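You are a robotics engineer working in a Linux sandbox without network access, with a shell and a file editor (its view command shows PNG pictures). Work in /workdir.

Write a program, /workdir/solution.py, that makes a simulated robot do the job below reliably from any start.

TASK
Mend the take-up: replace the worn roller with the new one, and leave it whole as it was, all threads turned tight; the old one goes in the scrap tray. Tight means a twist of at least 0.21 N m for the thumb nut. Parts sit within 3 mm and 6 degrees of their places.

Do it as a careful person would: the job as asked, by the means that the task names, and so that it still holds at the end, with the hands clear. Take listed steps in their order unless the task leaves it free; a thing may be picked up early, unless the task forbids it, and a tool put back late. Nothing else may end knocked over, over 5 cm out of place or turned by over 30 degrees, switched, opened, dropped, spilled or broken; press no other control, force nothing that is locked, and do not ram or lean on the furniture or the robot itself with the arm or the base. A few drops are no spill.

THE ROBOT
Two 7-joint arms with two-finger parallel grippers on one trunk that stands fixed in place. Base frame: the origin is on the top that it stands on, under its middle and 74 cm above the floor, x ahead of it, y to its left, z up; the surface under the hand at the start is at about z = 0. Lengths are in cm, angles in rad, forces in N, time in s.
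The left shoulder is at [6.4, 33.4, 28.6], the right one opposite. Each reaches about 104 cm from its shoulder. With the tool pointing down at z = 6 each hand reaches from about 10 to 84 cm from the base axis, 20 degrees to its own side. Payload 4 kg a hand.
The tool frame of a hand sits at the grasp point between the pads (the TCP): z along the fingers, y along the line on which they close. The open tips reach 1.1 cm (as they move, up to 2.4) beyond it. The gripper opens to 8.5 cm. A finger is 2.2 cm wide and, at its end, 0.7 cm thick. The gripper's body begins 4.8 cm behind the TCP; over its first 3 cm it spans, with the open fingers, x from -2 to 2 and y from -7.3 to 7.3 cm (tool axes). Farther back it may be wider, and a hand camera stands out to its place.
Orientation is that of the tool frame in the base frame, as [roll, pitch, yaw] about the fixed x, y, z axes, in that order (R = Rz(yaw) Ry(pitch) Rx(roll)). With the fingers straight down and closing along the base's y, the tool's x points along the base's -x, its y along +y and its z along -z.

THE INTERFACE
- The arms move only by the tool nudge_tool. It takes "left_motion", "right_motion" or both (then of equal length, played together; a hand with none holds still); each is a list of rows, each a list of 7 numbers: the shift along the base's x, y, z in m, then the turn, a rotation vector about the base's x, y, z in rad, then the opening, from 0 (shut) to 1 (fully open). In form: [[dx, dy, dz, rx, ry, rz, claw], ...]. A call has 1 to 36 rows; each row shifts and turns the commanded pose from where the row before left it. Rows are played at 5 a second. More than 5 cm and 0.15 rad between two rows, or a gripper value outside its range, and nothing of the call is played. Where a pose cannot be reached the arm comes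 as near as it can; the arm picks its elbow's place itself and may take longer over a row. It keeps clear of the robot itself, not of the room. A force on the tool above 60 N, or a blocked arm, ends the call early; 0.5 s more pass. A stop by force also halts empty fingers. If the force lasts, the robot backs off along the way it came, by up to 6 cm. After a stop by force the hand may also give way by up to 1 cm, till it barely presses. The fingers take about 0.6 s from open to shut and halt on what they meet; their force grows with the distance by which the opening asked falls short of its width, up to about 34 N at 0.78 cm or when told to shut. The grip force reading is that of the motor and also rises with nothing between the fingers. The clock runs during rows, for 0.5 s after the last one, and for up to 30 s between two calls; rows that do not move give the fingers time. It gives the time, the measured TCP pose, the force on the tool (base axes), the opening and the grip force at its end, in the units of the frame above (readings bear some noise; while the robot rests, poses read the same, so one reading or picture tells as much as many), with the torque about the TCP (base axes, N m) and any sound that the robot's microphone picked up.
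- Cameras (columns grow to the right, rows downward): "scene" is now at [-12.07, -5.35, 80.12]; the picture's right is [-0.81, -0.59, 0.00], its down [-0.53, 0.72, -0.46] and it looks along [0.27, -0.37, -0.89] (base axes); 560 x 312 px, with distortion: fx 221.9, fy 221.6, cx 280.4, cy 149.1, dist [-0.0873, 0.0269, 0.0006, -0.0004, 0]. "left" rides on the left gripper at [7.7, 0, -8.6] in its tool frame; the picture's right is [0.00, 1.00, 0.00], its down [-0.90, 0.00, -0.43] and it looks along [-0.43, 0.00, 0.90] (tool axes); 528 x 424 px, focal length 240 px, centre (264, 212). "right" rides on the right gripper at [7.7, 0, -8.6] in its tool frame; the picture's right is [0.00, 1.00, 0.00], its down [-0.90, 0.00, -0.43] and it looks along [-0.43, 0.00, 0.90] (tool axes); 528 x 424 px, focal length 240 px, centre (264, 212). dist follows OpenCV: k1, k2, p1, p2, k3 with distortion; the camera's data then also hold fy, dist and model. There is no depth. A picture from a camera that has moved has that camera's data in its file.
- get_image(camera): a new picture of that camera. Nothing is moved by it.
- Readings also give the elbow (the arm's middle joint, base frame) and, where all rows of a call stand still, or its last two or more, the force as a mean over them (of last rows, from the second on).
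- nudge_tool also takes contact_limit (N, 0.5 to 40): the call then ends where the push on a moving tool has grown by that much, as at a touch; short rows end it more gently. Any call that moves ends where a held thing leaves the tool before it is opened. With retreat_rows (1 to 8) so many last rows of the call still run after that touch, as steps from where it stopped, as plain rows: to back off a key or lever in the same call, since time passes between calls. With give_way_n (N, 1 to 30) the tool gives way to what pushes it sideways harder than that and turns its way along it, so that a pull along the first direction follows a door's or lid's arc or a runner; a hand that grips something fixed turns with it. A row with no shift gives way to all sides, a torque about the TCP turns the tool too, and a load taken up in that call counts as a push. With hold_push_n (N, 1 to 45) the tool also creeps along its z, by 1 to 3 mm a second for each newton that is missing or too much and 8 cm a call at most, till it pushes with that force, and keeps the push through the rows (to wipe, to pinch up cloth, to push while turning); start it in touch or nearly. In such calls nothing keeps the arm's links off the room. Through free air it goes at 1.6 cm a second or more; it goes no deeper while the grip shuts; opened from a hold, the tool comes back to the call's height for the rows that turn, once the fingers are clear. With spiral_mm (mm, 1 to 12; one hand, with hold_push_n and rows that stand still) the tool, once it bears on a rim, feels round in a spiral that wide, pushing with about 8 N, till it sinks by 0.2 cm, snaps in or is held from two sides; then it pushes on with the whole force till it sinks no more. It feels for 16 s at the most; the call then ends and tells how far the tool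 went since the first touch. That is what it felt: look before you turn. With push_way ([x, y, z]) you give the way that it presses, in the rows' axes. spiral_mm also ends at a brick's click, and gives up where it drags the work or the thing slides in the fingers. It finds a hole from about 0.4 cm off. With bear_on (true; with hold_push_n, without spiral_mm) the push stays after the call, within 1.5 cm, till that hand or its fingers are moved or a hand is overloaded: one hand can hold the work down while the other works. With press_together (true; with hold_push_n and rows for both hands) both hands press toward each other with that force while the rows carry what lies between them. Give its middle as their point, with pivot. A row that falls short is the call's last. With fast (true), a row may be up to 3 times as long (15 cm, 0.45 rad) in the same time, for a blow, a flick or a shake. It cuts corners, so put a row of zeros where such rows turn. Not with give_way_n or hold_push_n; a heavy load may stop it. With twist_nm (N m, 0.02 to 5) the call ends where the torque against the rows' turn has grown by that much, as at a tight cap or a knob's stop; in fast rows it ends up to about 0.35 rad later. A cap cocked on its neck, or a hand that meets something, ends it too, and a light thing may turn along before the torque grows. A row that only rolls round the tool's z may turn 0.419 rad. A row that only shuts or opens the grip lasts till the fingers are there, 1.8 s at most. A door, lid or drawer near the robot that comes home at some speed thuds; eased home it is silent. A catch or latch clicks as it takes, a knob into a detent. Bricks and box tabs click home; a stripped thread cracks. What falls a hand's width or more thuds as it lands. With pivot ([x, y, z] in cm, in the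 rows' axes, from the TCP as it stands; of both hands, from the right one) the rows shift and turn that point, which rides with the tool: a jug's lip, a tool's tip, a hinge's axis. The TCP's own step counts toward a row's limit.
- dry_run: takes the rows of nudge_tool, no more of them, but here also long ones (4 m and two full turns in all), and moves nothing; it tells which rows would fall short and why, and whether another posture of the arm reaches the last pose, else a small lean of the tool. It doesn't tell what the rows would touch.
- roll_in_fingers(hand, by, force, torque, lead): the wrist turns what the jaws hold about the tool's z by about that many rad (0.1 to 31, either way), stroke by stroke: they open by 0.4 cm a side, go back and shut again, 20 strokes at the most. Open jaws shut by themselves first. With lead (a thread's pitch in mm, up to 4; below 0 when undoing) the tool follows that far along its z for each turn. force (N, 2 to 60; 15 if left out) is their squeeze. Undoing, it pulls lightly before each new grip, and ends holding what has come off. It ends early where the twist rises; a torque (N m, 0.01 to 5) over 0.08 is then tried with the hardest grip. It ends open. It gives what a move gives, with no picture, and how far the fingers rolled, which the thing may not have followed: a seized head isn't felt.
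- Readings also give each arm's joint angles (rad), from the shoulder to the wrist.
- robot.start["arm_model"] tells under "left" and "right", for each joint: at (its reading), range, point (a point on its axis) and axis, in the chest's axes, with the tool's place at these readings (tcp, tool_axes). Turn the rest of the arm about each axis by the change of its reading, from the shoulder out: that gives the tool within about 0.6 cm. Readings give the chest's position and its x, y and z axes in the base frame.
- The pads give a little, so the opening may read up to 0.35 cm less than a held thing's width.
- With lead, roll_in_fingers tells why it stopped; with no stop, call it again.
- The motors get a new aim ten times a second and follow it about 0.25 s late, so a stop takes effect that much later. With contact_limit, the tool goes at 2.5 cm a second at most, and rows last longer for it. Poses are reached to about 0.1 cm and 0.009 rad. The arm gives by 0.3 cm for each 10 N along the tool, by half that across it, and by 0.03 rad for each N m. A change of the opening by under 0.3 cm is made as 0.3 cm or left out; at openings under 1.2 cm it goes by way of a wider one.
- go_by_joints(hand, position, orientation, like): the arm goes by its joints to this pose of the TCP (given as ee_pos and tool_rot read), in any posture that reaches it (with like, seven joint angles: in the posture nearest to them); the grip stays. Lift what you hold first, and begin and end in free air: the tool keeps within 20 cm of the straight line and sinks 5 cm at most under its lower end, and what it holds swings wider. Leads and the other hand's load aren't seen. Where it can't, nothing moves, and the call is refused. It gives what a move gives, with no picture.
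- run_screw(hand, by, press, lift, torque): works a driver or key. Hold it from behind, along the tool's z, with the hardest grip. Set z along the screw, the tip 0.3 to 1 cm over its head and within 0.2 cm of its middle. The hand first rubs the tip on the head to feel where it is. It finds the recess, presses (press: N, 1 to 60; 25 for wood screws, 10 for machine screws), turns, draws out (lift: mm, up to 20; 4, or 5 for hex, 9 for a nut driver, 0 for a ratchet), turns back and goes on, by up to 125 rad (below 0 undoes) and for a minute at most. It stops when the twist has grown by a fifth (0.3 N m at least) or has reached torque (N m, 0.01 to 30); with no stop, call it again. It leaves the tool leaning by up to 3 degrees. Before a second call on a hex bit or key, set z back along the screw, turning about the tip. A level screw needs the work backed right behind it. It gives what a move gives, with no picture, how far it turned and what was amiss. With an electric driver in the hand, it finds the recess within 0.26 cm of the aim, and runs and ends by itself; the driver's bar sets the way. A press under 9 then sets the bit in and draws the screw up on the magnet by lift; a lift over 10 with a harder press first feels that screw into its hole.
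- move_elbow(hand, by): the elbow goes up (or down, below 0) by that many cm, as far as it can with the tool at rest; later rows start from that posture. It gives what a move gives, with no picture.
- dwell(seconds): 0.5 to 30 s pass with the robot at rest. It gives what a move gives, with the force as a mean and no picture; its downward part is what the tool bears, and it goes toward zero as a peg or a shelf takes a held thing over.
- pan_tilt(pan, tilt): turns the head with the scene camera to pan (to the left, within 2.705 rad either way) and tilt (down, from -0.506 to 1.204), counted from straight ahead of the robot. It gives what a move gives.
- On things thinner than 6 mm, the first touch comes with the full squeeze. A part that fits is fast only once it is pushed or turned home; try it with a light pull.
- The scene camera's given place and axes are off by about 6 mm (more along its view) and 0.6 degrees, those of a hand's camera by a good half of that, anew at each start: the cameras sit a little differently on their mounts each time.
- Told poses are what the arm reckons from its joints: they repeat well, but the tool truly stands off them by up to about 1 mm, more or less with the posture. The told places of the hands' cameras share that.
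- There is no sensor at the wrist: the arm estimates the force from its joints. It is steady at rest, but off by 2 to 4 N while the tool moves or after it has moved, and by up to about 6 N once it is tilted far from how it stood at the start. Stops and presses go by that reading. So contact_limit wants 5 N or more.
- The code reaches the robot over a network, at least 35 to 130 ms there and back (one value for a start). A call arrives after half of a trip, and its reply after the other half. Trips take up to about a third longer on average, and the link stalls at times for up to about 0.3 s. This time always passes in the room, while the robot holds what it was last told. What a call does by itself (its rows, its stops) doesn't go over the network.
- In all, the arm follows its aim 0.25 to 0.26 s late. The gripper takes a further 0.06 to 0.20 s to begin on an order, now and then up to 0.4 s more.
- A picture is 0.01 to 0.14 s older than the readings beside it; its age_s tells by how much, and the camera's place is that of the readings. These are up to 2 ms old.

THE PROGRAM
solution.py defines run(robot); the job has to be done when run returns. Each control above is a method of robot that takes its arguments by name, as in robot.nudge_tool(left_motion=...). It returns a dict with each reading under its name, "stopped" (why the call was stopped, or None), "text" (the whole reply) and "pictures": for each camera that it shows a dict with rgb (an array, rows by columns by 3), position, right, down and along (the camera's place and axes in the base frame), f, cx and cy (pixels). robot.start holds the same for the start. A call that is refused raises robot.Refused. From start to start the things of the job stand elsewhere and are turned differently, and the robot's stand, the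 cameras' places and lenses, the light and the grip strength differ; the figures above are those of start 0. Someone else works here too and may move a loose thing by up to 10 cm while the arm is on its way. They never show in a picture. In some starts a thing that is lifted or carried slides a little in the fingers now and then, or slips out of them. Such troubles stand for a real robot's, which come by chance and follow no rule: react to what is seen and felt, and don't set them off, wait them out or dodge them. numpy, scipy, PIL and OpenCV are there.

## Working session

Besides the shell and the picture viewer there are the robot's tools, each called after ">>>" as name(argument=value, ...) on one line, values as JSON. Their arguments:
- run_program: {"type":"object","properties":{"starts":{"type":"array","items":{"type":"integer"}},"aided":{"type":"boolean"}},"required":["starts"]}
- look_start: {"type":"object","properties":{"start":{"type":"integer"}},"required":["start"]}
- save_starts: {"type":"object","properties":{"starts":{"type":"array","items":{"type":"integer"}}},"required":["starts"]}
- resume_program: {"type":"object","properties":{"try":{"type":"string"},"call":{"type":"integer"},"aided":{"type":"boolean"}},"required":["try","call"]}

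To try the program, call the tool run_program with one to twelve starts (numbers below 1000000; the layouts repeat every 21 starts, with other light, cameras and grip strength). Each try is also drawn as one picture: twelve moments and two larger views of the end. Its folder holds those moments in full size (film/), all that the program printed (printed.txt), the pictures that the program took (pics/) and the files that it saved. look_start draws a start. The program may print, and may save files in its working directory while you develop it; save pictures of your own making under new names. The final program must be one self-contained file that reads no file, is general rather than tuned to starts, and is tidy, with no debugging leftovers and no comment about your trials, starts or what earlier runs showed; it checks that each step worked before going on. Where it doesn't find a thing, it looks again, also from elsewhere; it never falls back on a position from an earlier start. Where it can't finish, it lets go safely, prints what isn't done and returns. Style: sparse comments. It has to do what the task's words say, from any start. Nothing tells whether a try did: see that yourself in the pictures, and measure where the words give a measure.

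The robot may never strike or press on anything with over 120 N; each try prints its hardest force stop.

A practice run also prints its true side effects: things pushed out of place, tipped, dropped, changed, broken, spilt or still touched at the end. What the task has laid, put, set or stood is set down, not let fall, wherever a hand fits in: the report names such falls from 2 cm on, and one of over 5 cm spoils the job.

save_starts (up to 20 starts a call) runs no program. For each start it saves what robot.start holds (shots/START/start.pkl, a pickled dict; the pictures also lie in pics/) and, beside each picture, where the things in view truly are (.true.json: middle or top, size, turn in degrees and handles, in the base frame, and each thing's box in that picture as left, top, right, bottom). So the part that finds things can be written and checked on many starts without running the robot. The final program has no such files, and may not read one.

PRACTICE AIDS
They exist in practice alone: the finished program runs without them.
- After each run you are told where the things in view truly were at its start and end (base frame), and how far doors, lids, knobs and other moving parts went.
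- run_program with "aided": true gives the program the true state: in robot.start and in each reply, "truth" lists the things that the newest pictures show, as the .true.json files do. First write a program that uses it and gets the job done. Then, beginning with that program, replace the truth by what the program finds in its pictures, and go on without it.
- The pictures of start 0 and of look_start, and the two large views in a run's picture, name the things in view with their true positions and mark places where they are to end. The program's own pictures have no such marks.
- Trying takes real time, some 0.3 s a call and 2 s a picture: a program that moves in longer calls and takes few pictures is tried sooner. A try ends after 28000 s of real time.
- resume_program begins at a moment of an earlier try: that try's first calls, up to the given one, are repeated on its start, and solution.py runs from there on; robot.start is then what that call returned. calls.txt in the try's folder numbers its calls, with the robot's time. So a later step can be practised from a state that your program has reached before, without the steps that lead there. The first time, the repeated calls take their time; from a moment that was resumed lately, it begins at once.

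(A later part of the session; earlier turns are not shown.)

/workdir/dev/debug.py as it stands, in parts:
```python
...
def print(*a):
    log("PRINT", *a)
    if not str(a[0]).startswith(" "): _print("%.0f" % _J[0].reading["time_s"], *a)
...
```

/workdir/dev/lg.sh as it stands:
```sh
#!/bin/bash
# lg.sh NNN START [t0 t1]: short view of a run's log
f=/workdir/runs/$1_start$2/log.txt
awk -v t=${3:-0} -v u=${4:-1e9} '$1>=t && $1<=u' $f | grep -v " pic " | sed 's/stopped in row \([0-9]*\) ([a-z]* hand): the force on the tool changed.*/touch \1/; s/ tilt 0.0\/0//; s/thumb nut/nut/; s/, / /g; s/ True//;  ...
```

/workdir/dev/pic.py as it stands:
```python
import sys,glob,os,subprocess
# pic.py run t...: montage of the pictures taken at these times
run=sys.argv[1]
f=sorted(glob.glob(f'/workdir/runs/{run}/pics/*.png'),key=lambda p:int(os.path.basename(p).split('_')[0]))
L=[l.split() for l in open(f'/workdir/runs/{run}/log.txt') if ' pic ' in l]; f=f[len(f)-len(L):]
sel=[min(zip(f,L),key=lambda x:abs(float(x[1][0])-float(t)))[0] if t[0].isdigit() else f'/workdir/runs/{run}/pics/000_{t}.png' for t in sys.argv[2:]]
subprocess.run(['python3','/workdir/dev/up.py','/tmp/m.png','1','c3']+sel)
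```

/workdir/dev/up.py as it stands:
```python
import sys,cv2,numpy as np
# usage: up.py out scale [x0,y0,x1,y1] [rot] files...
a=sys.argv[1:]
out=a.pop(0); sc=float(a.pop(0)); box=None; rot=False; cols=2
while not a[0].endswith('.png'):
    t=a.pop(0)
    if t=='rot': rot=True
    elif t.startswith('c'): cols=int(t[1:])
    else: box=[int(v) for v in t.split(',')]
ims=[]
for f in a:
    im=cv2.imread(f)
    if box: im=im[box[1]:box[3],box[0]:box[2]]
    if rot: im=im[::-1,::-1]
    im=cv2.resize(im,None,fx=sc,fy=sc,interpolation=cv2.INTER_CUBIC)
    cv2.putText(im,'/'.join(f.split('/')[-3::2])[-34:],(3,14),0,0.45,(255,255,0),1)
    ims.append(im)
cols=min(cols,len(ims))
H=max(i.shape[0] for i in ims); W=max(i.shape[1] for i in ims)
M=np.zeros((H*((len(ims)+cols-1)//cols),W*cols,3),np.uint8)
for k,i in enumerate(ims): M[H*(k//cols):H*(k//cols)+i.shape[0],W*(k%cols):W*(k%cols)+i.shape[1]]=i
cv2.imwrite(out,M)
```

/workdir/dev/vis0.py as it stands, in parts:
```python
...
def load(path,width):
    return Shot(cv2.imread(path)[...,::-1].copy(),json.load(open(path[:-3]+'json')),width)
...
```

>>> run_program(starts=[115,109,136,157,130,123,128,134,145,144,139,133], aided=true)

```text
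start 115: the program ran to its end; ended at 1024 s after 539 calls; force stops 0; side effects: none; picture: runs/044_start115/film.png
truly, at the start (base frame, cm): take-up frame middle [14.4, -17.7, 6.5], turned -76.0 degrees; new roller middle [26.6, -34.4, 2.1], turned -7.0 degrees; steel roller middle [14.4, -17.7, 7.9], turned -76.0 degrees; bridge bar middle [14.4, -17.7, 10.7], turned -76.0 degrees; thumb nut middle [12.6, -10.4, 12.4], turned -76.0 degrees; thumb nut middle [16.3, -25.0, 12.4], turned -76.0 degrees; worn roller middle [14.4, -17.7, 3.7], turned -76.0 degrees; scrap tray top [47.2, -39.0, 0.4], turned -45.0 degrees; take-up leaflet middle [51.6, -14.7, 13.3], turned -40.0 degrees; scrap tray middle [47.2, -39.0, 1.4], turned -45.0 degrees
truly, at the end (base frame, cm): take-up frame middle [14.4, -17.7, 6.5], turned -76.0 degrees; new roller middle [14.5, -17.7, 3.7], turned -76.0 degrees; steel roller middle [14.4, -17.6, 7.9], turned -76.0 degrees; bridge bar middle [14.4, -17.6, 10.7], turned -76.0 degrees; thumb nut middle [12.6, -10.4, 12.4], turned -151.0 degrees; thumb nut middle [16.2, -25.0, 12.4], turned -35.0 degrees; worn roller middle [47.1, -38.7, 2.5], turned 135.0 degrees; scrap tray top [47.2, -39.0, 0.4], turned -45.0 degrees; take-up leaflet middle [51.6, -14.7, 13.3], turned -40.0 degrees
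1019 The take-up is mended.

start 109: the program ran to its end; ended at 1361 s after 616 calls; force stops 0; side effects: none; picture: runs/044_start109/film.png
truly, at the start (base frame, cm): take-up frame middle [13.3, -16.7, 6.5], turned -16.0 degrees; new roller middle [38.0, -45.9, 2.1], turned -32.0 degrees; steel roller middle [13.3, -16.7, 7.9], turned -16.0 degrees; bridge bar middle [13.3, -16.7, 10.7], turned -16.0 degrees; thumb nut middle [6.1, -14.7, 12.4], turned -16.0 degrees; thumb nut middle [20.5, -18.8, 12.4], turned -16.0 degrees; scrap tray top [47.2, -39.0, 0.4], turned -45.0 degrees; take-up leaflet middle [51.6, -16.9, 13.3], turned -43.0 degrees; scrap tray middle [47.2, -39.0, 1.4], turned -45.0 degrees
truly, at the end (base frame, cm): take-up frame middle [13.3, -16.7, 6.5], turned -16.0 degrees; new roller middle [13.2, -16.8, 3.7], turned -16.0 degrees; steel roller middle [13.4, -16.7, 7.9], turned -16.0 degrees; bridge bar middle [13.3, -16.8, 10.7], turned -16.0 degrees; thumb nut middle [6.1, -14.6, 12.4], turned 95.0 degrees; thumb nut middle [20.5, -18.8, 12.4], turned 136.0 degrees; worn roller middle [47.3, -39.2, 2.5], turned -45.0 degrees; scrap tray top [47.2, -39.0, 0.4], turned -45.0 degrees; take-up leaflet middle [51.6, -16.9, 13.3], turned -43.0 degrees
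200 Trying again: the first thumb nut slipped out of the fingers.
543 Trying again: the new roller slipped out of the fingers.
945 Trying again: the first thumb nut is not where it was.
966 Trying again: the first thumb nut is not where it was.
1130 Trying again: the first thumb nut is not where it was.
1354 The take-up is mended.

start 136: the program ran to its end; ended at 999 s after 540 calls; force stops 0; side effects: none; picture: runs/044_start136/film.png
truly, at the start (base frame, cm): take-up frame middle [14.4, -17.7, 6.5], turned -76.0 degrees; new roller middle [26.6, -34.4, 2.1], turned -7.0 degrees; steel roller middle [14.4, -17.7, 7.9], turned -76.0 degrees; bridge bar middle [14.4, -17.7, 10.7], turned -76.0 degrees; thumb nut middle [12.6, -10.4, 12.4], turned -76.0 degrees; thumb nut middle [16.3, -25.0, 12.4], turned -76.0 degrees; worn roller middle [14.4, -17.7, 3.7], turned -76.0 degrees; scrap tray top [47.2, -39.0, 0.4], turned -45.0 degrees; take-up leaflet middle [51.6, -14.7, 13.3], turned -40.0 degrees; scrap tray middle [47.2, -39.0, 1.4], turned -45.0 degrees; metal zip coil middle [78.5, 29.0, 9.4], turned -135.0 degrees
truly, at the end (base frame, cm): take-up frame middle [14.5, -17.7, 6.5], turned -76.0 degrees; new roller middle [14.5, -17.6, 3.7], turned -76.0 degrees; steel roller middle [14.5, -17.6, 7.9], turned -76.0 degrees; bridge bar middle [14.5, -17.6, 10.7], turned -76.0 degrees; thumb nut middle [12.7, -10.4, 12.4], turned -114.0 degrees; thumb nut middle [16.3, -25.0, 12.4], turned -134.0 degrees; worn roller middle [47.4, -39.0, 2.5], turned -45.0 degrees; scrap tray top [47.2, -39.0, 0.4], turned -45.0 degrees; take-up leaflet middle [51.6, -14.7, 13.3], turned -40.0 degrees
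995 The take-up is mended.

start 157: the program ran to its end; ended at 1047 s after 565 calls; force stops 0; side effects: none; picture: runs/044_start157/film.png
truly, at the start (base frame, cm): take-up frame middle [14.4, -17.7, 6.5], turned -76.0 degrees; new roller middle [26.6, -34.4, 2.1], turned -7.0 degrees; steel roller middle [14.4, -17.7, 7.9], turned -76.0 degrees; bridge bar middle [14.4, -17.7, 10.7], turned -76.0 degrees; thumb nut middle [12.6, -10.4, 12.4], turned -76.0 degrees; thumb nut middle [16.3, -25.0, 12.4], turned -76.0 degrees; worn roller middle [14.4, -17.7, 3.7], turned -76.0 degrees; scrap tray top [47.2, -39.0, 0.4], turned -45.0 degrees; take-up leaflet middle [51.6, -14.7, 13.3], turned -40.0 degrees; scrap tray middle [47.2, -39.0, 1.4], turned -45.0 degrees
truly, at the end (base frame, cm): take-up frame middle [14.5, -17.7, 6.5], turned -76.0 degrees; new roller middle [14.5, -17.6, 3.7], turned -76.0 degrees; steel roller middle [14.4, -17.7, 7.9], turned -76.0 degrees; bridge bar middle [14.4, -17.6, 10.7], turned -76.0 degrees; thumb nut middle [12.7, -10.4, 12.4], turned 118.0 degrees; thumb nut middle [16.2, -25.0, 12.4], turned -40.0 degrees; worn roller middle [47.4, -39.0, 2.5], turned -45.0 degrees; scrap tray top [47.2, -39.0, 0.4], turned -45.0 degrees; take-up leaflet middle [51.6, -14.7, 13.3], turned -40.0 degrees
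458 Trying again: the worn roller slipped out of the fingers.
1042 The take-up is mended.

start 130: the program ran to its end; ended at 1087 s after 518 calls; force stops 0; side effects: none; picture: runs/044_start130/film.png
truly, at the start (base frame, cm): take-up frame middle [13.3, -16.7, 6.5], turned -16.0 degrees; new roller middle [38.0, -45.9, 2.1], turned -32.0 degrees; steel roller middle [13.3, -16.7, 7.9], turned -16.0 degrees; bridge bar middle [13.3, -16.7, 10.7], turned -16.0 degrees; thumb nut middle [6.1, -14.6, 12.4], turned -16.0 degrees; thumb nut middle [20.5, -18.8, 12.4], turned -16.0 degrees; worn roller middle [13.3, -16.7, 3.7], turned -16.0 degrees; scrap tray top [47.2, -39.0, 0.4], turned -45.0 degrees; take-up leaflet middle [51.6, -16.9, 13.3], turned -43.0 degrees; scrap tray middle [47.2, -39.0, 1.4], turned -45.0 degrees
truly, at the end (base frame, cm): take-up frame middle [13.3, -16.7, 6.5], turned -16.0 degrees; new roller middle [13.3, -16.8, 3.7], turned -16.0 degrees; steel roller middle [13.3, -16.7, 7.9], turned -17.0 degrees; bridge bar middle [13.3, -16.7, 10.7], turned -17.0 degrees; thumb nut middle [6.1, -14.6, 12.4], turned 3.0 degrees; thumb nut middle [20.5, -18.9, 12.4], turned 84.0 degrees; worn roller middle [47.4, -39.1, 2.5], turned -45.0 degrees; scrap tray top [47.2, -39.0, 0.4], turned -45.0 degrees; take-up leaflet middle [51.6, -16.9, 13.3], turned -43.0 degrees
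365 Trying again: the bridge bar slipped out of the fingers.
1079 The take-up is mended.

start 123: the program ran to its end; ended at 993 s after 477 calls; force stops 0; side effects: none; picture: runs/044_start123/film.png
truly, at the start (base frame, cm): take-up frame middle [13.0, -19.5, 6.5], turned -34.0 degrees; new roller middle [25.4, -37.5, 2.1], turned -24.0 degrees; steel roller middle [13.0, -19.5, 7.9], turned -34.0 degrees; bridge bar middle [13.0, -19.5, 10.7], turned -34.0 degrees; thumb nut middle [6.8, -15.3, 12.4], turned -34.0 degrees; thumb nut middle [19.3, -23.7, 12.4], turned -34.0 degrees; worn roller middle [13.0, -19.5, 3.7], turned -34.0 degrees; scrap tray top [47.2, -39.0, 0.4], turned -45.0 degrees; take-up leaflet middle [51.0, -12.1, 13.3], turned -50.0 degrees; scrap tray middle [47.2, -39.0, 1.4], turned -45.0 degrees
truly, at the end (base frame, cm): take-up frame middle [13.1, -19.4, 6.5], turned -34.0 degrees; new roller middle [13.0, -19.4, 3.7], turned -35.0 degrees; steel roller middle [13.1, -19.4, 7.9], turned -34.0 degrees; bridge bar middle [13.1, -19.5, 10.7], turned -34.0 degrees; thumb nut middle [6.8, -15.2, 12.4], turned 66.0 degrees; thumb nut middle [19.3, -23.7, 12.4], turned 70.0 degrees; worn roller middle [47.3, -38.9, 2.5], turned -45.0 degrees; scrap tray top [47.2, -39.0, 0.4], turned -45.0 degrees; take-up leaflet middle [51.0, -12.1, 13.3], turned -50.0 degrees
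988 The take-up is mended.

start 128: the program ran to its end; ended at 285 s after 1595 calls; force stops 0; side effects: none; picture: runs/044_start128/film.png
truly, at the start (base frame, cm): take-up frame middle [14.4, -8.2, 6.5], turned -74.0 degrees; new roller middle [2.3, -46.4, 2.1], turned -102.0 degrees; steel roller middle [14.4, -8.2, 7.9], turned -74.0 degrees; bridge bar middle [14.4, -8.2, 10.7], turned -74.0 degrees; thumb nut middle [12.3, -1.0, 12.4], turned -74.0 degrees; thumb nut middle [16.5, -15.4, 12.4], turned -74.0 degrees; worn roller middle [14.4, -8.2, 3.7], turned -74.0 degrees; scrap tray top [25.8, -51.0, 0.4], turned -90.0 degrees; take-up leaflet middle [49.6, -18.9, 13.3], turned -84.0 degrees; scrap tray middle [25.8, -51.0, 1.4], turned -90.0 degrees
truly, at the end (base frame, cm): take-up frame middle [14.4, -8.2, 6.5], turned -74.0 degrees; new roller middle [2.3, -46.4, 2.1], turned -102.0 degrees; steel roller middle [14.4, -8.2, 7.9], turned -74.0 degrees; bridge bar middle [14.4, -8.2, 10.7], turned -74.0 degrees; thumb nut middle [12.3, -1.0, 12.4], turned -74.0 degrees; thumb nut middle [16.5, -15.4, 12.4], turned -74.0 degrees; worn roller middle [14.4, -8.2, 3.7], turned -74.0 degrees; scrap tray top [25.8, -51.0, 0.4], turned -90.0 degrees; take-up leaflet middle [49.6, -18.9, 13.3], turned -84.0 degrees; scrap tray middle [25.8, -51.0, 1.4], turned -90.0 degrees
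44 Trying again: the right arm cannot get out of the way.
44 Trying again: the right arm cannot get out of the way.
44 Trying again: the right arm cannot get out of the way.
44 Trying again: the right arm cannot get out of the way.
44 Trying again: the right arm cannot get out of the way.
44 Trying again: the right arm cannot get out of the way.
44 Trying again: the right arm cannot get out of the way.
44 Trying again: the right arm cannot get out of the way.
44 Trying again: the right arm cannot get out of the way.
44 Trying again: the right arm cannot get out of the way.
44 Stopped: the step went wrong too often. Not done: take a close look at them; take off the first thumb nut; take off the second thumb nut; take out the bridge bar; take out the steel roller; put the worn roller in the scrap tray; put in the new roller; put in the steel roller; put in the bridge bar; screw the second thumb nut on tight; screw the first thumb nut on tight.

start 134: the program ran to its end; ended at 986 s after 468 calls; force stops 0; side effects: none; picture: runs/044_start134/film.png
truly, at the start (base frame, cm): take-up frame middle [14.5, 6.1, 6.5], turned -72.0 degrees; new roller middle [4.9, -13.9, 2.1], turned -109.0 degrees; steel roller middle [14.5, 6.1, 7.9], turned -72.0 degrees; bridge bar middle [14.5, 6.1, 10.7], turned -72.0 degrees; thumb nut middle [12.2, 13.2, 12.4], turned -72.0 degrees; thumb nut middle [16.8, -1.0, 12.4], turned -72.0 degrees; worn roller middle [14.5, 6.1, 3.7], turned -72.0 degrees; scrap tray top [25.8, -31.0, 0.4], turned -90.0 degrees; take-up leaflet middle [52.1, -0.7, 13.3], turned -89.0 degrees; scrap tray middle [25.8, -31.0, 1.4], turned -90.0 degrees
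truly, at the end (base frame, cm): take-up frame middle [14.5, 6.1, 6.5], turned -72.0 degrees; new roller middle [14.6, 6.1, 3.7], turned -72.0 degrees; steel roller middle [14.5, 6.1, 7.9], turned -72.0 degrees; bridge bar middle [14.6, 6.1, 10.7], turned -72.0 degrees; thumb nut middle [12.3, 13.3, 12.4], turned -56.0 degrees; thumb nut middle [16.8, -1.0, 12.4], turned 120.0 degrees; worn roller middle [25.9, -31.0, 2.5], turned -91.0 degrees; scrap tray top [25.8, -31.0, 0.4], turned -90.0 degrees; scrap tray middle [25.8, -31.0, 1.4], turned -90.0 degrees
977 The take-up is mended.

start 145: the program ran to its end; ended at 1312 s after 683 calls; force stops 0; side effects: none; picture: runs/044_start145/film.png
truly, at the start (base frame, cm): take-up frame middle [14.5, 13.8, 6.5], turned -75.0 degrees; new roller middle [3.0, -13.9, 2.1], turned -78.0 degrees; steel roller middle [14.5, 13.8, 7.9], turned -75.0 degrees; bridge bar middle [14.5, 13.8, 10.7], turned -75.0 degrees; thumb nut middle [12.5, 21.1, 12.4], turned -75.0 degrees; thumb nut middle [16.4, 6.6, 12.4], turned -75.0 degrees; worn roller middle [14.5, 13.8, 3.7], turned -75.0 degrees; scrap tray top [25.8, -31.0, 0.4], turned -90.0 degrees; take-up leaflet middle [49.3, -1.0, 13.3], turned -87.0 degrees
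truly, at the end (base frame, cm): take-up frame middle [14.5, 13.9, 6.5], turned -76.0 degrees; new roller middle [14.6, 14.0, 3.7], turned -76.0 degrees; steel roller middle [14.5, 13.9, 7.9], turned -76.0 degrees; bridge bar middle [14.5, 13.9, 10.7], turned -76.0 degrees; thumb nut middle [12.7, 21.2, 12.4], turned -75.0 degrees; thumb nut middle [16.3, 6.6, 12.4], turned -70.0 degrees; worn roller middle [25.9, -31.0, 2.5], turned 89.0 degrees; scrap tray top [25.8, -31.0, 0.4], turned -90.0 degrees; take-up leaflet middle [49.3, -1.0, 13.3], turned -87.0 degrees; scrap tray middle [25.8, -31.0, 1.4], turned -90.0 degrees
392 Trying again: the bridge bar is not where it was.
521 Trying again: the new roller is not where it was.
676 Trying again: the bridge bar is not where it was.
1266 Trying again: the first thumb nut does not get tight.
1307 The take-up is mended.

start 144: the program ran to its end; ended at 972 s after 478 calls; force stops 0; side effects: none; picture: runs/044_start144/film.png
truly, at the start (base frame, cm): take-up frame middle [13.0, -19.5, 6.5], turned -34.0 degrees; new roller middle [25.4, -37.5, 2.1], turned -24.0 degrees; steel roller middle [13.0, -19.5, 7.9], turned -34.0 degrees; bridge bar middle [13.0, -19.5, 10.7], turned -34.0 degrees; thumb nut middle [6.8, -15.3, 12.4], turned -34.0 degrees; thumb nut middle [19.3, -23.7, 12.4], turned -34.0 degrees; worn roller middle [13.0, -19.5, 3.7], turned -34.0 degrees; scrap tray top [47.2, -39.0, 0.4], turned -45.0 degrees; take-up leaflet middle [51.0, -12.1, 13.3], turned -50.0 degrees; scrap tray middle [47.2, -39.0, 1.4], turned -45.0 degrees
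truly, at the end (base frame, cm): take-up frame middle [13.0, -19.5, 6.5], turned -34.0 degrees; new roller middle [13.1, -19.5, 3.7], turned -34.0 degrees; steel roller middle [13.1, -19.5, 7.9], turned -34.0 degrees; bridge bar middle [13.0, -19.5, 10.7], turned -34.0 degrees; thumb nut middle [6.8, -15.3, 12.4], turned -22.0 degrees; thumb nut middle [19.3, -23.7, 12.4], turned -17.0 degrees; worn roller middle [47.3, -39.0, 2.5], turned -45.0 degrees; scrap tray top [47.2, -39.0, 0.4], turned -45.0 degrees; take-up leaflet middle [51.0, -12.1, 13.3], turned -50.0 degrees
967 The take-up is mended.

start 139: the program ran to its end; ended at 1014 s after 496 calls; force stops 0; side effects: none; picture: runs/044_start139/film.png
truly, at the start (base frame, cm): take-up frame middle [12.8, -15.2, 6.5], turned -42.0 degrees; new roller middle [20.7, -42.6, 2.1], turned -18.0 degrees; steel roller middle [12.8, -15.2, 7.9], turned -42.0 degrees; bridge bar middle [12.8, -15.2, 10.7], turned -42.0 degrees; thumb nut middle [7.2, -10.2, 12.4], turned -42.0 degrees; thumb nut middle [18.4, -20.2, 12.4], turned -42.0 degrees; scrap tray top [47.2, -39.0, 0.4], turned -45.0 degrees; take-up leaflet middle [41.0, -5.4, 13.3], turned -40.0 degrees; scrap tray middle [47.2, -39.0, 1.4], turned -45.0 degrees
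truly, at the end (base frame, cm): take-up frame middle [12.9, -15.1, 6.5], turned -42.0 degrees; new roller middle [12.8, -15.1, 3.7], turned -42.0 degrees; steel roller middle [12.9, -15.1, 7.9], turned -42.0 degrees; bridge bar middle [12.9, -15.2, 10.7], turned -42.0 degrees; thumb nut middle [7.3, -10.1, 12.4], turned 0.0 degrees; thumb nut middle [18.4, -20.1, 12.4], turned 33.0 degrees; worn roller middle [47.2, -39.0, 2.5], turned -45.0 degrees; scrap tray top [47.2, -39.0, 0.4], turned -45.0 degrees; take-up leaflet middle [41.0, -5.4, 13.3], turned -40.0 degrees
504 Trying again: the new roller is not where it was.
1009 The take-up is mended.

start 133: the program ran to its end; ended at 1090 s after 580 calls; force stops 0; side effects: none; picture: runs/044_start133/film.png
truly, at the start (base frame, cm): take-up frame middle [10.0, -15.5, 6.5], turned -65.0 degrees; new roller middle [18.4, -47.8, 2.1], turned -27.0 degrees; steel roller middle [10.0, -15.5, 7.9], turned -65.0 degrees; bridge bar middle [10.0, -15.5, 10.7], turned -65.0 degrees; thumb nut middle [6.8, -8.7, 12.4], turned -65.0 degrees; thumb nut middle [13.2, -22.3, 12.4], turned -65.0 degrees; worn roller middle [10.0, -15.5, 3.7], turned -65.0 degrees; scrap tray top [47.2, -39.0, 0.4], turned -45.0 degrees; take-up leaflet middle [44.4, -4.1, 13.3], turned -38.0 degrees; scrap tray middle [47.2, -39.0, 1.4], turned -45.0 degrees
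truly, at the end (base frame, cm): take-up frame middle [10.0, -15.4, 6.5], turned -65.0 degrees; new roller middle [10.0, -15.5, 3.7], turned -65.0 degrees; steel roller middle [9.9, -15.4, 7.9], turned -65.0 degrees; bridge bar middle [10.0, -15.4, 10.7], turned -66.0 degrees; thumb nut middle [6.9, -8.6, 12.4], turned 46.0 degrees; thumb nut middle [13.1, -22.3, 12.4], turned -93.0 degrees; worn roller middle [47.4, -39.1, 2.5], turned -45.0 degrees; scrap tray top [47.2, -39.0, 0.4], turned -45.0 degrees; take-up leaflet middle [44.4, -4.1, 13.3], turned -38.0 degrees; scrap tray middle [47.2, -39.0, 1.4], turned -45.0 degrees
1084 The take-up is mended.
```

```bash
cd /workdir; dev/lg.sh 044 128 | head -50 | cut -c1-170; echo; dev/lg.sh 044 145 1130 1310 | cut -c1-150
```

```text
   0.0 STEP 0 find the things call 0
   0.0  spot leaflet L0.92 at [49.9 -18.7 -0.0] err [0.25 0.22 -0.0] yaw 0.1  
   0.0  spot take-up L0.80 at [13.1 -8.4 -0.0] err [-1.3 -0.21 -0.0] yaw -0.2  
   0.0  spot scrap tray L0.98 at [26.2 -50.8 -0.0] err [0.36 0.17 -0.0] yaw 0.2  
   0.0  spot new roller L0.87 at [0.6 -46.6 2.1] err [-1.67 -0.23 0.01] yaw -0.6  
   0.0 STEP 1 take a close look at them call 0
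   0.0 dry short: row 2 3 4 5 (row 2: joint 6 7 at its end (1 is at the shoulder); short by 1.1 cm and 0.244 rad; another pos
   0.0 dry short: row 2 3 4 (row 2: joint 6 7 at its end (1 is at the shoulder); short by 3.4 cm and 0.489 rad; another postur
   0.0 dry short: row 2 3 4 (row 2: joint 6 7 at its end (1 is at the shoulder); short by 5.4 cm and 0.367 rad; another postur
   0.0 dry short: row 2 3 4 (row 2: joint 6 7 at its end (1 is at the shoulder); short by 4.4 cm and 0.524 rad; another postur
   0.0 dry short: row 2 3 4 (row 2: joint 6 7 at its end (1 is at the shoulder); short by 6.5 cm and 0.401 rad; another postur
   0.0 dry short: row 2 3 4 (row 2: joint 6 7 at its end (1 is at the shoulder); short by 4.4 cm and 0.541 rad; another postur
   0.0 dry short: row 2 3 4 5 (row 2: joint 6 7 at its end (1 is at the shoulder); short by 1.1 cm and 0.244 rad; another pos
   0.0 dry short: row 2 3 4 (row 2: joint 6 7 at its end (1 is at the shoulder); short by 3.4 cm and 0.489 rad; another postur
   0.0 dry short: row 2 3 4 (row 2: joint 6 7 at its end (1 is at the shoulder); short by 5.4 cm and 0.367 rad; another postur
   0.0 dry short: row 2 3 4 (row 2: joint 6 7 at its end (1 is at the shoulder); short by 4.4 cm and 0.524 rad; another postur
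   0.0 dry short: row 2 3 4 (row 2: joint 6 7 at its end (1 is at the shoulder); short by 6.5 cm and 0.401 rad; another postur
   0.0  go right False [50.0 -55.0 38.0] off 20.80 elbow [15.0 -60.0 60.0]
   0.0  retire right False [1.85 -0.76 1.17 1.79 0.69 1.68 2.42] [7.0 -27.0 -11.0]
  42.5 call 69  []
  44.5  retire left [0.81 0.55 0.18 0.87 -0.09 1.72 -0.15] [-1.0 -1.0 -0.0]
  44.5 dry short: row 2 3 4 5 (row 2: joint 6 7 at its end (1 is at the shoulder); short by 1.1 cm and 0.244 rad; another pos
  44.5 dry short: row 2 3 4 (row 2: joint 6 7 at its end (1 is at the shoulder); short by 3.4 cm and 0.489 rad; another postur
  44.5 dry short: row 2 3 4 5 (row 2: joint 6 7 at its end (1 is at the shoulder); short by 1.3 cm and 0.262 rad; another pos
  44.5 dry short: row 2 3 4 (row 2: joint 6 7 at its end (1 is at the shoulder); short by 5.4 cm and 0.367 rad; another postur
  44.5 dry short: row 2 3 4 (row 2: joint 6 7 at its end (1 is at the shoulder); short by 4.4 cm and 0.524 rad; another postur
  44.5 dry short: row 2 3 4 (row 2: joint 6 7 at its end (1 is at the shoulder); short by 6.5 cm and 0.419 rad; another postur
  44.5 dry short: row 2 3 4 (row 2: joint 6 7 at its end (1 is at the shoulder); short by 4.4 cm and 0.541 rad; another postur
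  44.5 dry short: row 2 3 4 5 (row 2: joint 6 7 at its end (1 is at the shoulder); short by 1.1 cm and 0.244 rad; another pos
  44.5 dry short: row 2 3 4 (row 2: joint 6 7 at its end (1 is at the shoulder); short by 3.4 cm and 0.489 rad; another postur
  44.5 dry short: row 2 3 4 5 (row 2: joint 6 7 at its end (1 is at the shoulder); short by 1.3 cm and 0.262 rad; another pos
  44.5 dry short: row 2 3 4 (row 2: joint 6 7 at its end (1 is at the shoulder); short by 5.4 cm and 0.367 rad; another postur
  44.5 dry short: row 2 3 4 (row 2: joint 6 7 at its end (1 is at the shoulder); short by 4.4 cm and 0.524 rad; another postur
  44.5 dry short: row 2 3 4 (row 2: joint 6 7 at its end (1 is at the shoulder); short by 6.5 cm and 0.419 rad; another postur
  44.5  go right False [50.0 -55.0 38.0] off 20.81 elbow [15.0 -60.0 59.0]
  44.5  retire right False [1.85 -0.76 1.17 1.79 0.69 1.68 2.41] [7.0 -27.0 -11.0]
  44.5 TROUBLE call 147 the right arm cannot get out of the way
  44.5 PRINT Trying again: the right arm cannot get out of the way.
  44.5 dry short: row 2 3 4 5 (row 2: joint 6 7 at its end (1 is at the shoulder); short by 1.1 cm and 0.244 rad; another pos
  44.5 dry short: row 2 3 4 (row 2: joint 6 7 at its end (1 is at the shoulder); short by 3.4 cm and 0.489 rad; another postur
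  44.5 dry short: row 2 3 4 5 (row 2: joint 6 7 at its end (1 is at the shoulder); short by 1.3 cm and 0.262 rad; another pos
  44.5 dry short: row 2 3 4 (row 2: joint 6 7 at its end (1 is at the shoulder); short by 5.4 cm and 0.367 rad; another postur
  44.5 dry short: row 2 3 4 (row 2: joint 6 7 at its end (1 is at the shoulder); short by 4.4 cm and 0.524 rad; another postur
  44.5 dry short: row 2 3 4 (row 2: joint 6 7 at its end (1 is at the shoulder); short by 6.5 cm and 0.419 rad; another postur
  44.5 dry short: row 2 3 4 (row 2: joint 6 7 at its end (1 is at the shoulder); short by 4.4 cm and 0.541 rad; another postur
  44.5 dry short: row 2 3 4 5 (row 2: joint 6 7 at its end (1 is at the shoulder); short by 1.1 cm and 0.244 rad; another pos
  44.5 dry short: row 2 3 4 (row 2: joint 6 7 at its end (1 is at the shoulder); short by 3.4 cm and 0.489 rad; another postur
  44.5 dry short: row 2 3 4 5 (row 2: joint 6 7 at its end (1 is at the shoulder); short by 1.3 cm and 0.262 rad; another pos
  44.5 dry short: row 2 3 4 (row 2: joint 6 7 at its end (1 is at the shoulder); short by 5.4 cm and 0.367 rad; another postur
  44.5 dry short: row 2 3 4 (row 2: joint 6 7 at its end (1 is at the shoulder); short by 4.4 cm and 0.524 rad; another postur

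1131.0  yaw L0.46 14 z 12.46 [(-63.0 12.4)]
1135.3  twist 0.31 34.0 -158.0 0.0
1139.7  yaw L0.44 14 z 12.48 [(-63.0 12.4)]
1144.2  twist 0.3 33.0 -158.0 0.0
1149.4  yaw L0.45 14 z 12.46 [(-64.0 12.4)]
1153.8  twist 0.27 34.0 -158.0 0.0
1158.1  yaw L0.46 13 z 12.46 [(-64.0 12.4)]
1162.4  twist 0.31 33.0 -158.0 0.0
1166.8  yaw L0.44 9 z 12.39 [(-65.0 12.4)]
1171.4  twist 0.24 34.0 -158.0 0.0
1176.5  yaw L0.45 11 z 12.47 [(-65.0 12.4)]
1180.8  twist 0.25 34.0 -158.0 0.0
1185.6  yaw L0.47 10 z 12.49 [(-66.0 12.4)]
1189.8  twist 0.15 33.0 -158.0 0.0
1194.6  yaw L0.45 9 z 12.46 [(-66.0 12.4)]
1199.5  twist 0.21 34.0 -158.0 0.0
1204.0  yaw L0.45 10 z 12.46 [(-66.0 12.4)]
1208.3  twist 0.17 34.0 -158.0 0.0
1212.7  yaw L0.46 9 z 12.49 [(-67.0 12.4)]
1217.0  twist 0.29 33.0 -158.0 0.0
1221.4  yaw L0.44 9 z 12.48 [(-67.0 12.4)]
1225.9  twist 0.17 33.0 -158.0 0.0
1230.6  yaw L0.46 9 z 12.45 [(-68.0 12.4)]
1235.0  twist 0.17 33.0 -158.0 0.0
1239.5  yaw L0.44 9 z 12.42 [(-68.0 12.4)]
1243.6  twist 0.29 34.0 -158.0 0.0
1248.5  yaw L0.46 8 z 12.47 [(-68.0 12.4)]
1252.6  twist 0.2 34.0 -158.0 0.0
1257.7  yaw L0.44 8 z 12.53 [(-69.0 12.4)]
1262.2  twist 0.31 34.0 -158.0 0.0
1265.8 TROUBLE call 652 the first nut does not get tight
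1265.8 PRINT Trying again: the first nut does not get tight.
1269.8  track take-up L0.76 at [14.5 13.9 -0.0] err [0.0 -0.04 -0.0] yaw -0.3 
1269.8  track first nut L0.88 at [16.3 6.6 12.4] err [-0.02 -0.02 -0.0] yaw -7.3 rel [-7.5 0.0 12.4]
1269.8 call 657  []
1271.6  retire left [-0.44 0.46 0.51 1.06 -0.22 1.67 -0.17] [3.0 -3.0 -0.0]
1277.9  track take-up L0.79 at [14.5 13.9 -0.0] err [0.04 -0.03 -0.0] yaw -0.3 
1277.9  track first nut L0.86 at [16.3 6.6 12.4] err [0.02 -0.02 -0.0] yaw -7.3 rel [-7.5 0.0 12.4]
1282.3  track take-up L0.72 at [14.5 13.9 -0.0] err [0.04 -0.01 -0.0] yaw -0.2 
1282.3  track first nut L0.88 at [16.3 6.6 12.4] err [0.03 0.0 0.0] yaw -7.2 rel [-7.5 0.0 12.4]
1285.4 NUT call 666 stroke -158.0
1285.4 call 667 stopped in row 2 (right hand): the torque grew by the amount asked[]
1286.8  twist -0.22 34.0 -1.0 0.0
1289.0  yaw L0.81 7 z 12.42 [(-69.0 12.4)]
1292.8  twist 0.31 34.0 -158.0 0.0
1296.9  yaw L0.80 7 z 12.4 [(-69.0 12.4)]
1300.2  twist 0.08 33.0 -158.0 0.0
1305.2  yaw L0.83 7 z 12.4 [(-70.0 12.4)]
1307.3 PRINT The take-up is mended.
```

```bash
cd /workdir; python3 - <<'E'
import pickle,numpy as np
for s in list(range(21))+list(range(200,220)):
    d=pickle.load(open(f'shots/{s}/start.pkl','rb'))
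    print(s, 'L', np.round(d['left_ee_pos']).astype(int).tolist(), np.round(d['left_joint angles'],1).tolist(), 'R', np.round(d['right_ee_pos']).astype(int).tolist(), np.round(d['right_joint angles'],1).tolist()) if s in (0,1,2,8,19,205,212,218,208,200,201) or d['right_joint angles'][1]<0 or d['left_joint angles'][1]<0 else None
print([j for j in d['arm_model']['right']['range']])
d=pickle.load(open('runs/044_start128/state0.pkl','rb'))['reading']
print({k:v for k,v in d.items() if 'pos' in k or 'rot' in k or 'joint' in k or 'elbow' in k})
E
python3 dev/pic.py 044_start145 1139.7 1296.9
```

```text
0 L [46, -1, 38] [0.7, 0.5, 0.1, 0.9, -0.0, 1.7, 2.5] R [41, -47, 37] [0.5, 0.2, 1.1, 1.5, -0.2, 1.5, -2.5]
1 L [54, -5, 32] [0.7, 0.8, 0.1, 0.6, -0.1, 1.8, 2.5] R [41, -47, 40] [0.4, 0.2, 1.1, 1.4, -0.2, 1.6, -2.5]
2 L [46, -1, 40] [0.7, 0.5, 0.1, 0.8, -0.0, 1.8, 2.4] R [43, -45, 40] [0.5, 0.3, 1.1, 1.4, -0.2, 1.6, -2.6]
8 L [40, 22, 34] [-0.1, 0.2, -0.5, 1.6, 0.1, 1.4, 2.8] R [35, -13, 37] [0.2, 0.1, -0.5, 1.5, 0.1, 1.5, 2.5]
14 L [46, -2, 39] [0.7, 0.6, -0.0, 0.8, 0.0, 1.8, 2.4] R [32, -48, 38] [-0.5, -0.0, 0.0, 1.6, 0.0, 1.5, -2.6]
19 L [37, 48, 34] [-0.1, 0.1, 0.4, 1.7, -0.0, 1.4, -2.6] R [37, 3, 32] [0.9, 0.4, 0.1, 1.3, -0.0, 1.4, 2.3]
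200 L [54, -4, 29] [0.6, 0.8, -0.1, 0.7, 0.0, 1.6, 2.5] R [41, -49, 41] [0.3, 0.2, 0.9, 1.4, -0.2, 1.6, -2.5]
201 L [46, -3, 37] [0.8, 0.6, 0.1, 0.9, -0.0, 1.7, 2.4] R [42, -49, 35] [0.3, 0.3, 0.9, 1.5, -0.2, 1.5, -2.5]
205 L [54, -4, 33] [0.7, 0.8, 0.0, 0.6, -0.0, 1.8, 2.5] R [37, -51, 38] [-0.1, 0.1, 0.5, 1.5, -0.1, 1.5, -2.5]
208 L [38, 50, 41] [-0.2, 0.1, 0.4, 1.4, -0.0, 1.6, -2.6] R [38, 2, 29] [0.8, 0.4, -0.0, 1.4, 0.0, 1.3, 2.3]
212 L [54, -7, 29] [0.7, 0.8, -0.0, 0.6, 0.0, 1.7, 2.4] R [35, -52, 36] [-0.2, 0.1, 0.4, 1.6, -0.0, 1.5, -2.5]
218 L [39, 24, 35] [2.3, -0.6, 1.3, 1.7, 0.6, 1.7, 2.1] R [37, -9, 36] [0.4, 0.2, -0.3, 1.5, 0.1, 1.5, 2.4]
[[-3.05433, 3.05433], [-2.19911, 2.19911], [-3.05433, 3.05433], [0.03491, 2.53073], [-3.05433, 3.05433], [-2.04204, 2.04204], [-3.05433, 3.05433]]
{'left_ee_pos': [45.47, -6.7, 37.21], 'left_tool_rot': [-3.14, 0.0, 3.14], 'left_joint angles': [0.885, 0.637, 0.255, 0.757, -0.154, 1.759, 2.436], 'left_elbow': [22.4, 13.9, 62.32], 'right_ee_pos': [37.82, -39.04, 32.29], 'right_tool_rot': [3.142, 0.002, 3.141], 'right_joint angles': [1.852, -0.759, 1.168, 1.791, 0.691, 1.676, 2.416], 'right_elbow': [14.81, -60.2, 59.5], 'chest position': [0.0, -0.01, 28.58]}
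```

View /tmp/m.png

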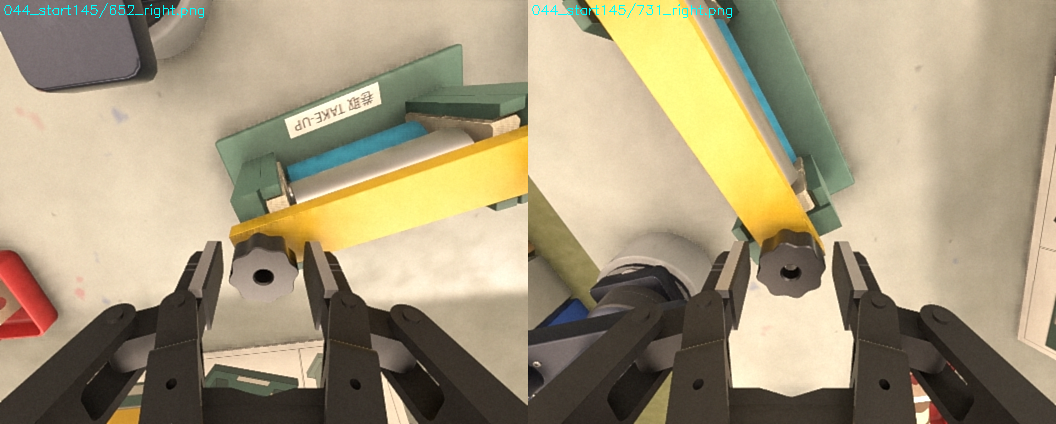

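```bash
cd /workdir; dev/lg.sh 044 109 925 1200 | grep -v retire | cut -c1-150; cat src/c_vision.py | sed -n 1,140p
```

```text
 933.5  track first nut L0.50 at [38.9 -28.6 1.5] err [0.06 -0.06 -0.11] yaw 2.6 tilt 90.0/90 
 941.0  track first nut False L0.31 at [38.9 -28.6 1.5] err [0.06 -0.06 -0.11] yaw 2.6 tilt 90.0/90 
 945.1 TROUBLE call 447 the first nut is not where it was
 945.1 PRINT Trying again: the first nut is not where it was.
 946.1  track first nut L0.55 at [38.9 -28.5 1.5] err [0.06 -0.04 -0.11] yaw 0.9 tilt 90.0/90 
 946.1 PLAN call 449 first nut right tilt 41.0 to [30.0 2.0 1.1] None 1
 954.8  track first nut L0.52 at [38.8 -28.4 1.5] err [0.02 0.1 -0.11] yaw 0.4 tilt 90.0/90 
 961.9  track first nut False L0.28 at [38.8 -28.4 1.5] err [0.02 0.1 -0.11] yaw 0.4 tilt 90.0/90 
 965.6 TROUBLE call 459 the first nut is not where it was
 965.6 PRINT Trying again: the first nut is not where it was.
 966.7  track first nut False L0.50 at [38.8 -28.4 1.5] err [0.02 0.1 -0.11] yaw 0.4 tilt 90.0/90 
 966.7  traces ['0.67 [36.0 -16.0 4.0] -0.7' '0.66 [36.0 -15.0 3.0] 0.7' '0.63 [41.0 -29.0 3.0] 0.9']
 985.5  traces ['0.51 [35.0 -12.0 7.0] -0.1' '0.46 [36.0 -13.0 9.0] -0.0' '0.39 [36.0 -13.0 7.0] -0.1']
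 999.7  traces ['0.47 [35.0 -11.0 6.0] -0.2' '0.46 [35.0 -12.0 7.0] -0.2' '0.46 [36.0 -13.0 8.0] -0.1']
1014.2  traces ['0.57 [35.0 -12.0 7.0] 0.1' '0.56 [35.0 -12.0 7.0] 0.1' '0.53 [35.0 -12.0 7.0] -0.1']
1031.8  traces ['0.53 [36.0 -12.0 7.0] 0.1' '0.53 [36.0 -12.0 7.0] 0.1' '0.53 [36.0 -12.0 8.0] 0.1']
1050.5  traces ['0.62 [34.0 -11.0 5.0] -0.1' '0.62 [34.0 -11.0 5.0] -0.1' '0.61 [35.0 -10.0 8.0] 0.1']
1065.7  traces ['0.57 [34.0 -11.0 5.0] -0.2' '0.57 [34.0 -11.0 5.0] -0.2' '0.57 [34.0 -11.0 6.0] -0.2']
1080.0  traces ['0.85 [39.0 -29.0 1.0] -0.0' '0.85 [39.0 -29.0 1.0] 0.0' '0.85 [39.0 -29.0 1.0] -0.0']
1096.5  traces ['0.85 [39.0 -29.0 1.0] -0.0' '0.85 [39.0 -29.0 1.0] -0.0' '0.85 [39.0 -29.0 1.0] -0.0']
1096.5  HUNT first nut at [38.9 -28.6 1.5] err [0.09 -0.12 -0.11] yaw 1.4 tilt 90.0/90  
1096.5 PLAN call 493 first nut right tilt 41.0 to [40.0 -48.0 1.1] None 1
1119.3  track first nut L0.52 at [38.9 -28.5 1.5] err [0.06 0.04 -0.11] yaw -1.4 tilt 90.0/90 
1126.4  track first nut False L0.26 at [38.9 -28.5 1.5] err [0.06 0.04 -0.11] yaw -1.4 tilt 90.0/90 
1130.4 TROUBLE call 503 the first nut is not where it was
1130.4 PRINT Trying again: the first nut is not where it was.
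1131.5  track first nut L0.55 at [38.8 -28.3 1.5] err [0.04 0.16 -0.11] yaw -0.8 tilt 90.0/90 
1131.5 PLAN call 505 first nut right tilt 41.0 to [32.0 -24.0 1.1] None 1
1149.1  track first nut L0.89 at [38.9 -28.6 1.5] err [0.08 -0.06 -0.11] yaw 0.2 tilt 90.0/90 
1154.2  track first nut L0.81 at [38.9 -28.6 1.5] err [0.08 -0.1 -0.11] yaw 0.3 tilt 90.0/90 
1161.5  lift 3.2 35.3
1171.7  track first nut L0.92 at [32.0 -23.9 3.5] err [0.03 0.23 0.09] yaw -5.1 tilt 0.7/1 rel [0.25 0.02 2.58]
1173.3 call 526 touch 10
1175.8  lower [0.0 0.01 0.02] [1.0 4.6 1.2]
1179.8  track first nut L0.87 at [32.1 -24.2 1.1] err [0.07 0.03 0.0] yaw -5.1 
1179.8 PLAN call 530 first nut left tilt 0.0 to [20.5 -19.0 13.3] take-up 
1190.4  track first nut L0.89 at [32.0 -24.3 1.1] err [-0.02 -0.07 0.0] yaw -5.1 
1195.8  track first nut L0.86 at [32.0 -24.3 1.1] err [-0.03 -0.09 0.0] yaw -5.1 


# ---------------------------------------------------------------- seeing

# Lightness, red over green and green over blue (the bench top has 1, 0, 0), then their tolerances.
COLOURS = {"yellow": ((0.95, 0.24, 0.70), (0.70, 0.25, 0.42)),
           "green": ((0.55, -0.20, 0.05), (0.50, 0.13, 0.16)),
           "red": ((0.68, 1.05, -0.03), (0.70, 0.60, 0.30)),
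           "blue": ((0.80, -0.58, -0.28), (0.80, 0.42, 0.26)),
           "dark": ((0.33, 0.02, -0.04), (0.33, 0.16, 0.20)),
           "brown": ((0.48, 0.27, 0.15), (0.40, 0.20, 0.16)),
           "ink": ((0.35, -0.10, 0.05), (0.35, 0.70, 0.60)),
           "bench": ((1.1, 0.0, 0.0), (0.75, 0.11, 0.11)),
           "cream": ((1.25, 0.04, 0.08), (0.80, 0.09, 0.055))}


def colour_signs(rgb):
    """For each colour a map from -1 (not there) to 1.

    "Dark" is also grey with a sheen, if darker than its surroundings. "Shiny" is where the light changes fast.
    Both shiny and cream things may be washed out by glare.
    """
    smooth = cv2.GaussianBlur(rgb.astype(np.float32), (0, 0), 0.8) + 4
    light = smooth.mean(2)
    plain = (np.ptp(smooth, axis=2) < 0.3 * light) & (light >= np.percentile(light, 40))
    r, g, b = (smooth / np.median(smooth[plain] if plain.any() else smooth[0], 0)).transpose(2, 0, 1)
    light = (r + g + b) / 3
    tint = np.dstack([light, (r - g) / light, (g - b) / light])
    signs = {name: 3 - 3 * np.linalg.norm((tint - middle) / spread, axis=2)
             for name, (middle, spread) in COLOURS.items()}
    darker, lighter = (np.abs(light / cv2.morphologyEx(light, how, np.ones((55, 55))) - 1)
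                       for how in (cv2.MORPH_CLOSE, cv2.MORPH_OPEN))
    greyish = 3 - 3 * np.linalg.norm((tint - COLOURS["dark"][0])[..., 1:], axis=2) / 0.12
    whitish = 3 - 3 * np.linalg.norm(tint[..., 1:], axis=2) / 0.15
    glare = np.min([lighter / 0.06 - 2, whitish, (smooth.mean(2) - 225) / 15], 0)
    sheen = cv2.morphologyEx(np.log(light), cv2.MORPH_GRADIENT, np.ones((7, 7))) / 0.1 - 2
    signs["dark"] = np.maximum(signs["dark"], np.minimum(darker / 0.08 - 2.5, greyish))
    signs["cream"] = np.maximum(signs["cream"], glare)
    signs["shiny"] = np.minimum(np.maximum(sheen, glare), -signs["blue"])
    return {name: np.clip(sign, -1, 1).astype(np.float32) for name, sign in signs.items()}


def sample(image, uv, method=cv2.INTER_LINEAR):
    uv = uv.astype(np.float32)
    return cv2.remap(image, uv[..., 0], uv[..., 1], method, borderMode=cv2.BORDER_REPLICATE)


class Shot:
    """A picture freed of distortion. Screens are (shape, pose) pairs that may hide things in it."""

    STEP = 4

    def __init__(self, picture, screens, fix):
        self.f, self.centre = picture["f"], np.array([picture["cx"], picture["cy"]]) - 0.5
        rgb = np.asarray(picture["rgb"])
        if picture.get("dist") is not None:
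            lens, ideal = (np.array([[self.f, 0, self.centre[0]], [0, fy, self.centre[1]], [0, 0, 1]])
                           for fy in (picture["fy"], self.f))
            rgb = cv2.undistort(rgb, lens, np.array(picture["dist"], float), None, ideal)
        axes = np.array([picture["right"], picture["down"], picture["along"]]).T
        self.told = pose(picture["position"], rotvec(axes))
        self.camera = self.told @ fix
        self.size = np.array(rgb.shape[1::-1])
        self.tone = cv2.GaussianBlur(np.sqrt(rgb.astype(np.float32) / 255 + 0.02), (0, 0), 0.7)
        self.signs = colour_signs(rgb)
        self.grid = np.dstack(np.meshgrid(*[np.arange(0, n + self.STEP, self.STEP) for n in self.size]))
        self.robot = np.full(self.grid.shape[:2], np.inf)
        self.robot = cv2.erode(self.depths(screens), np.ones((3, 3)))

    def project(self, points, camera=None):
        p = carry(inv(self.camera if camera is None else camera), points)
        return p[..., :2] / np.maximum(p[..., 2:], 0.5) * self.f + self.centre, p[..., 2]

    def layers(self, shape, T):
        """The depth of each solid of a shape on the coarse grid of pixels."""
        rays = np.insert((self.grid.reshape(-1, 2) - self.centre) / self.f, 2, 1, axis=1)
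        to_shape = inv(T) @ self.camera
        return shape.depth(to_shape[:3, 3], carry(to_shape, rays)).reshape(-1, *self.grid.shape[:2])

    def depths(self, screens):
        return np.min([self.robot] + [self.layers(*screen).min(0) for screen in screens], 0)

    def shows(self, uv, depth, nearest):
        inside = (depth > 2) & (uv > 4).all(-1) & (uv < self.size - 5).all(-1)
        cell = np.rint(np.clip(uv, 0, self.size - 1) / self.STEP).astype(int)
        return inside & (depth < nearest[cell[..., 1], cell[..., 0]])

    def edges(self, shape, T, screens):
        """The shape's edge points that should show, their pixels and the normals there."""
        eye = self.camera[:3, 3]
        rows = shape.rows[facing(shape.rows, carry(inv(T), eye))]
        local, along = rows[:, :3], rows[:, 3:6]
        points = carry(T, local)
        uv, depth = self.project(points)
        tangent = self.project(carry(T, local + 0.01 * along))[0] - uv
        seen = self.shows(uv, depth, self.robot) & (np.linalg.norm(tangent, axis=1) * depth > 0.0025 * self.f)
        for other, place in [(shape, T), *screens]:
            shrink, slack = (0.03, 0.12) if other is shape else (-0.03, 0.25)
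            first = other.depth(carry(inv(place), eye), carry(inv(place), points[seen]), shrink).min(0)
            seen[seen] = first > 1 - slack / depth[seen]
        return local[seen], uv[seen], unit(tangent[seen])[:, ::-1] * (-1, 1)

    def nearest_edges(self, uv, normals, reach):
        """How far along each normal the likeliest edge lies, and how strong it is."""
        steps = np.arange(-reach - 1, reach + 1.01, 0.5)
        line = uv[:, None] + steps[:, None] * normals[:, None]
        sideways = normals[:, None, ::-1] * (1, -1)
        profile = sum(sample(self.tone, line + s * sideways, cv2.INTER_CUBIC) for s in (-1, 0, 1)) / 3
        slope = np.linalg.norm(profile[:, 2:] - profile[:, :-2], axis=2)
        before, here, after, steps = slope[:, :-2], slope[:, 1:-1], slope[:, 2:], steps[2:-2]
        strength = np.where((here >= before) & (here > after), np.minimum(here / 0.1, 1), 0)
        best = np.arange(len(uv)), (strength * np.exp(-0.5 * (steps / (0.6 * reach)) ** 2)).argmax(1)
        peak = 0.25 * (before - after)[best] / np.minimum((before - 2 * here + after)[best], -1e-6)
        return steps[best[1]] + np.clip(peak, -0.25, 0.25), strength[best]

    def likeness(self, shape, T, screens):
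        """From 0 to 1: how well outline and colours bear out a shape at this pose."""
        _, uv, normals = self.edges(shape, T, screens)
        if len(uv) < min(0.1 * len(shape.rows), 60):
            return 0.0
        offset, strength = self.nearest_edges(uv, normals, 2)
        outline = (np.exp(-0.5 * offset ** 2) * np.minimum(strength / 0.25, 1)).mean()
        layers = self.layers(shape, T)
        seen = self.shows(self.grid, layers.min(0), self.depths(screens))
        votes = [self.signs[c][v, u] for c, (u, v) in zip(shape.colours[layers.argmin(0)[seen]], self.grid[seen]) if c]
        return outline * min(1, 0.8 + 0.8 * np.mean(votes)) if votes else 0.0

    def candidates(self, thing, screens, around, radius, count=4):
        """Resting poses at which each colour of the thing shows in its place and not round it."""
        cell, reach = np.clip(thing.size / 40, 0.35, 1.0), radius + thing.size / 2 + 2
        steps = np.arange(-reach, reach, cell)
        places = np.dstack(np.meshgrid(around[0] + steps, around[1] + steps))
        nearest = self.depths(screens)

        @functools.lru_cache(None)
        def from_above(colour, height):
            uv, depth = self.project(np.insert(places, 2, height, axis=2))
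            return sample(self.signs[colour], uv) * self.shows(uv, depth, nearest)

        def vote(colour, levels, yaw):
```

```bash
cd /workdir; python3 dev/pic.py 044_start109 933.5 941.0 1014.2 1149.1
```

```text
(no output)
```

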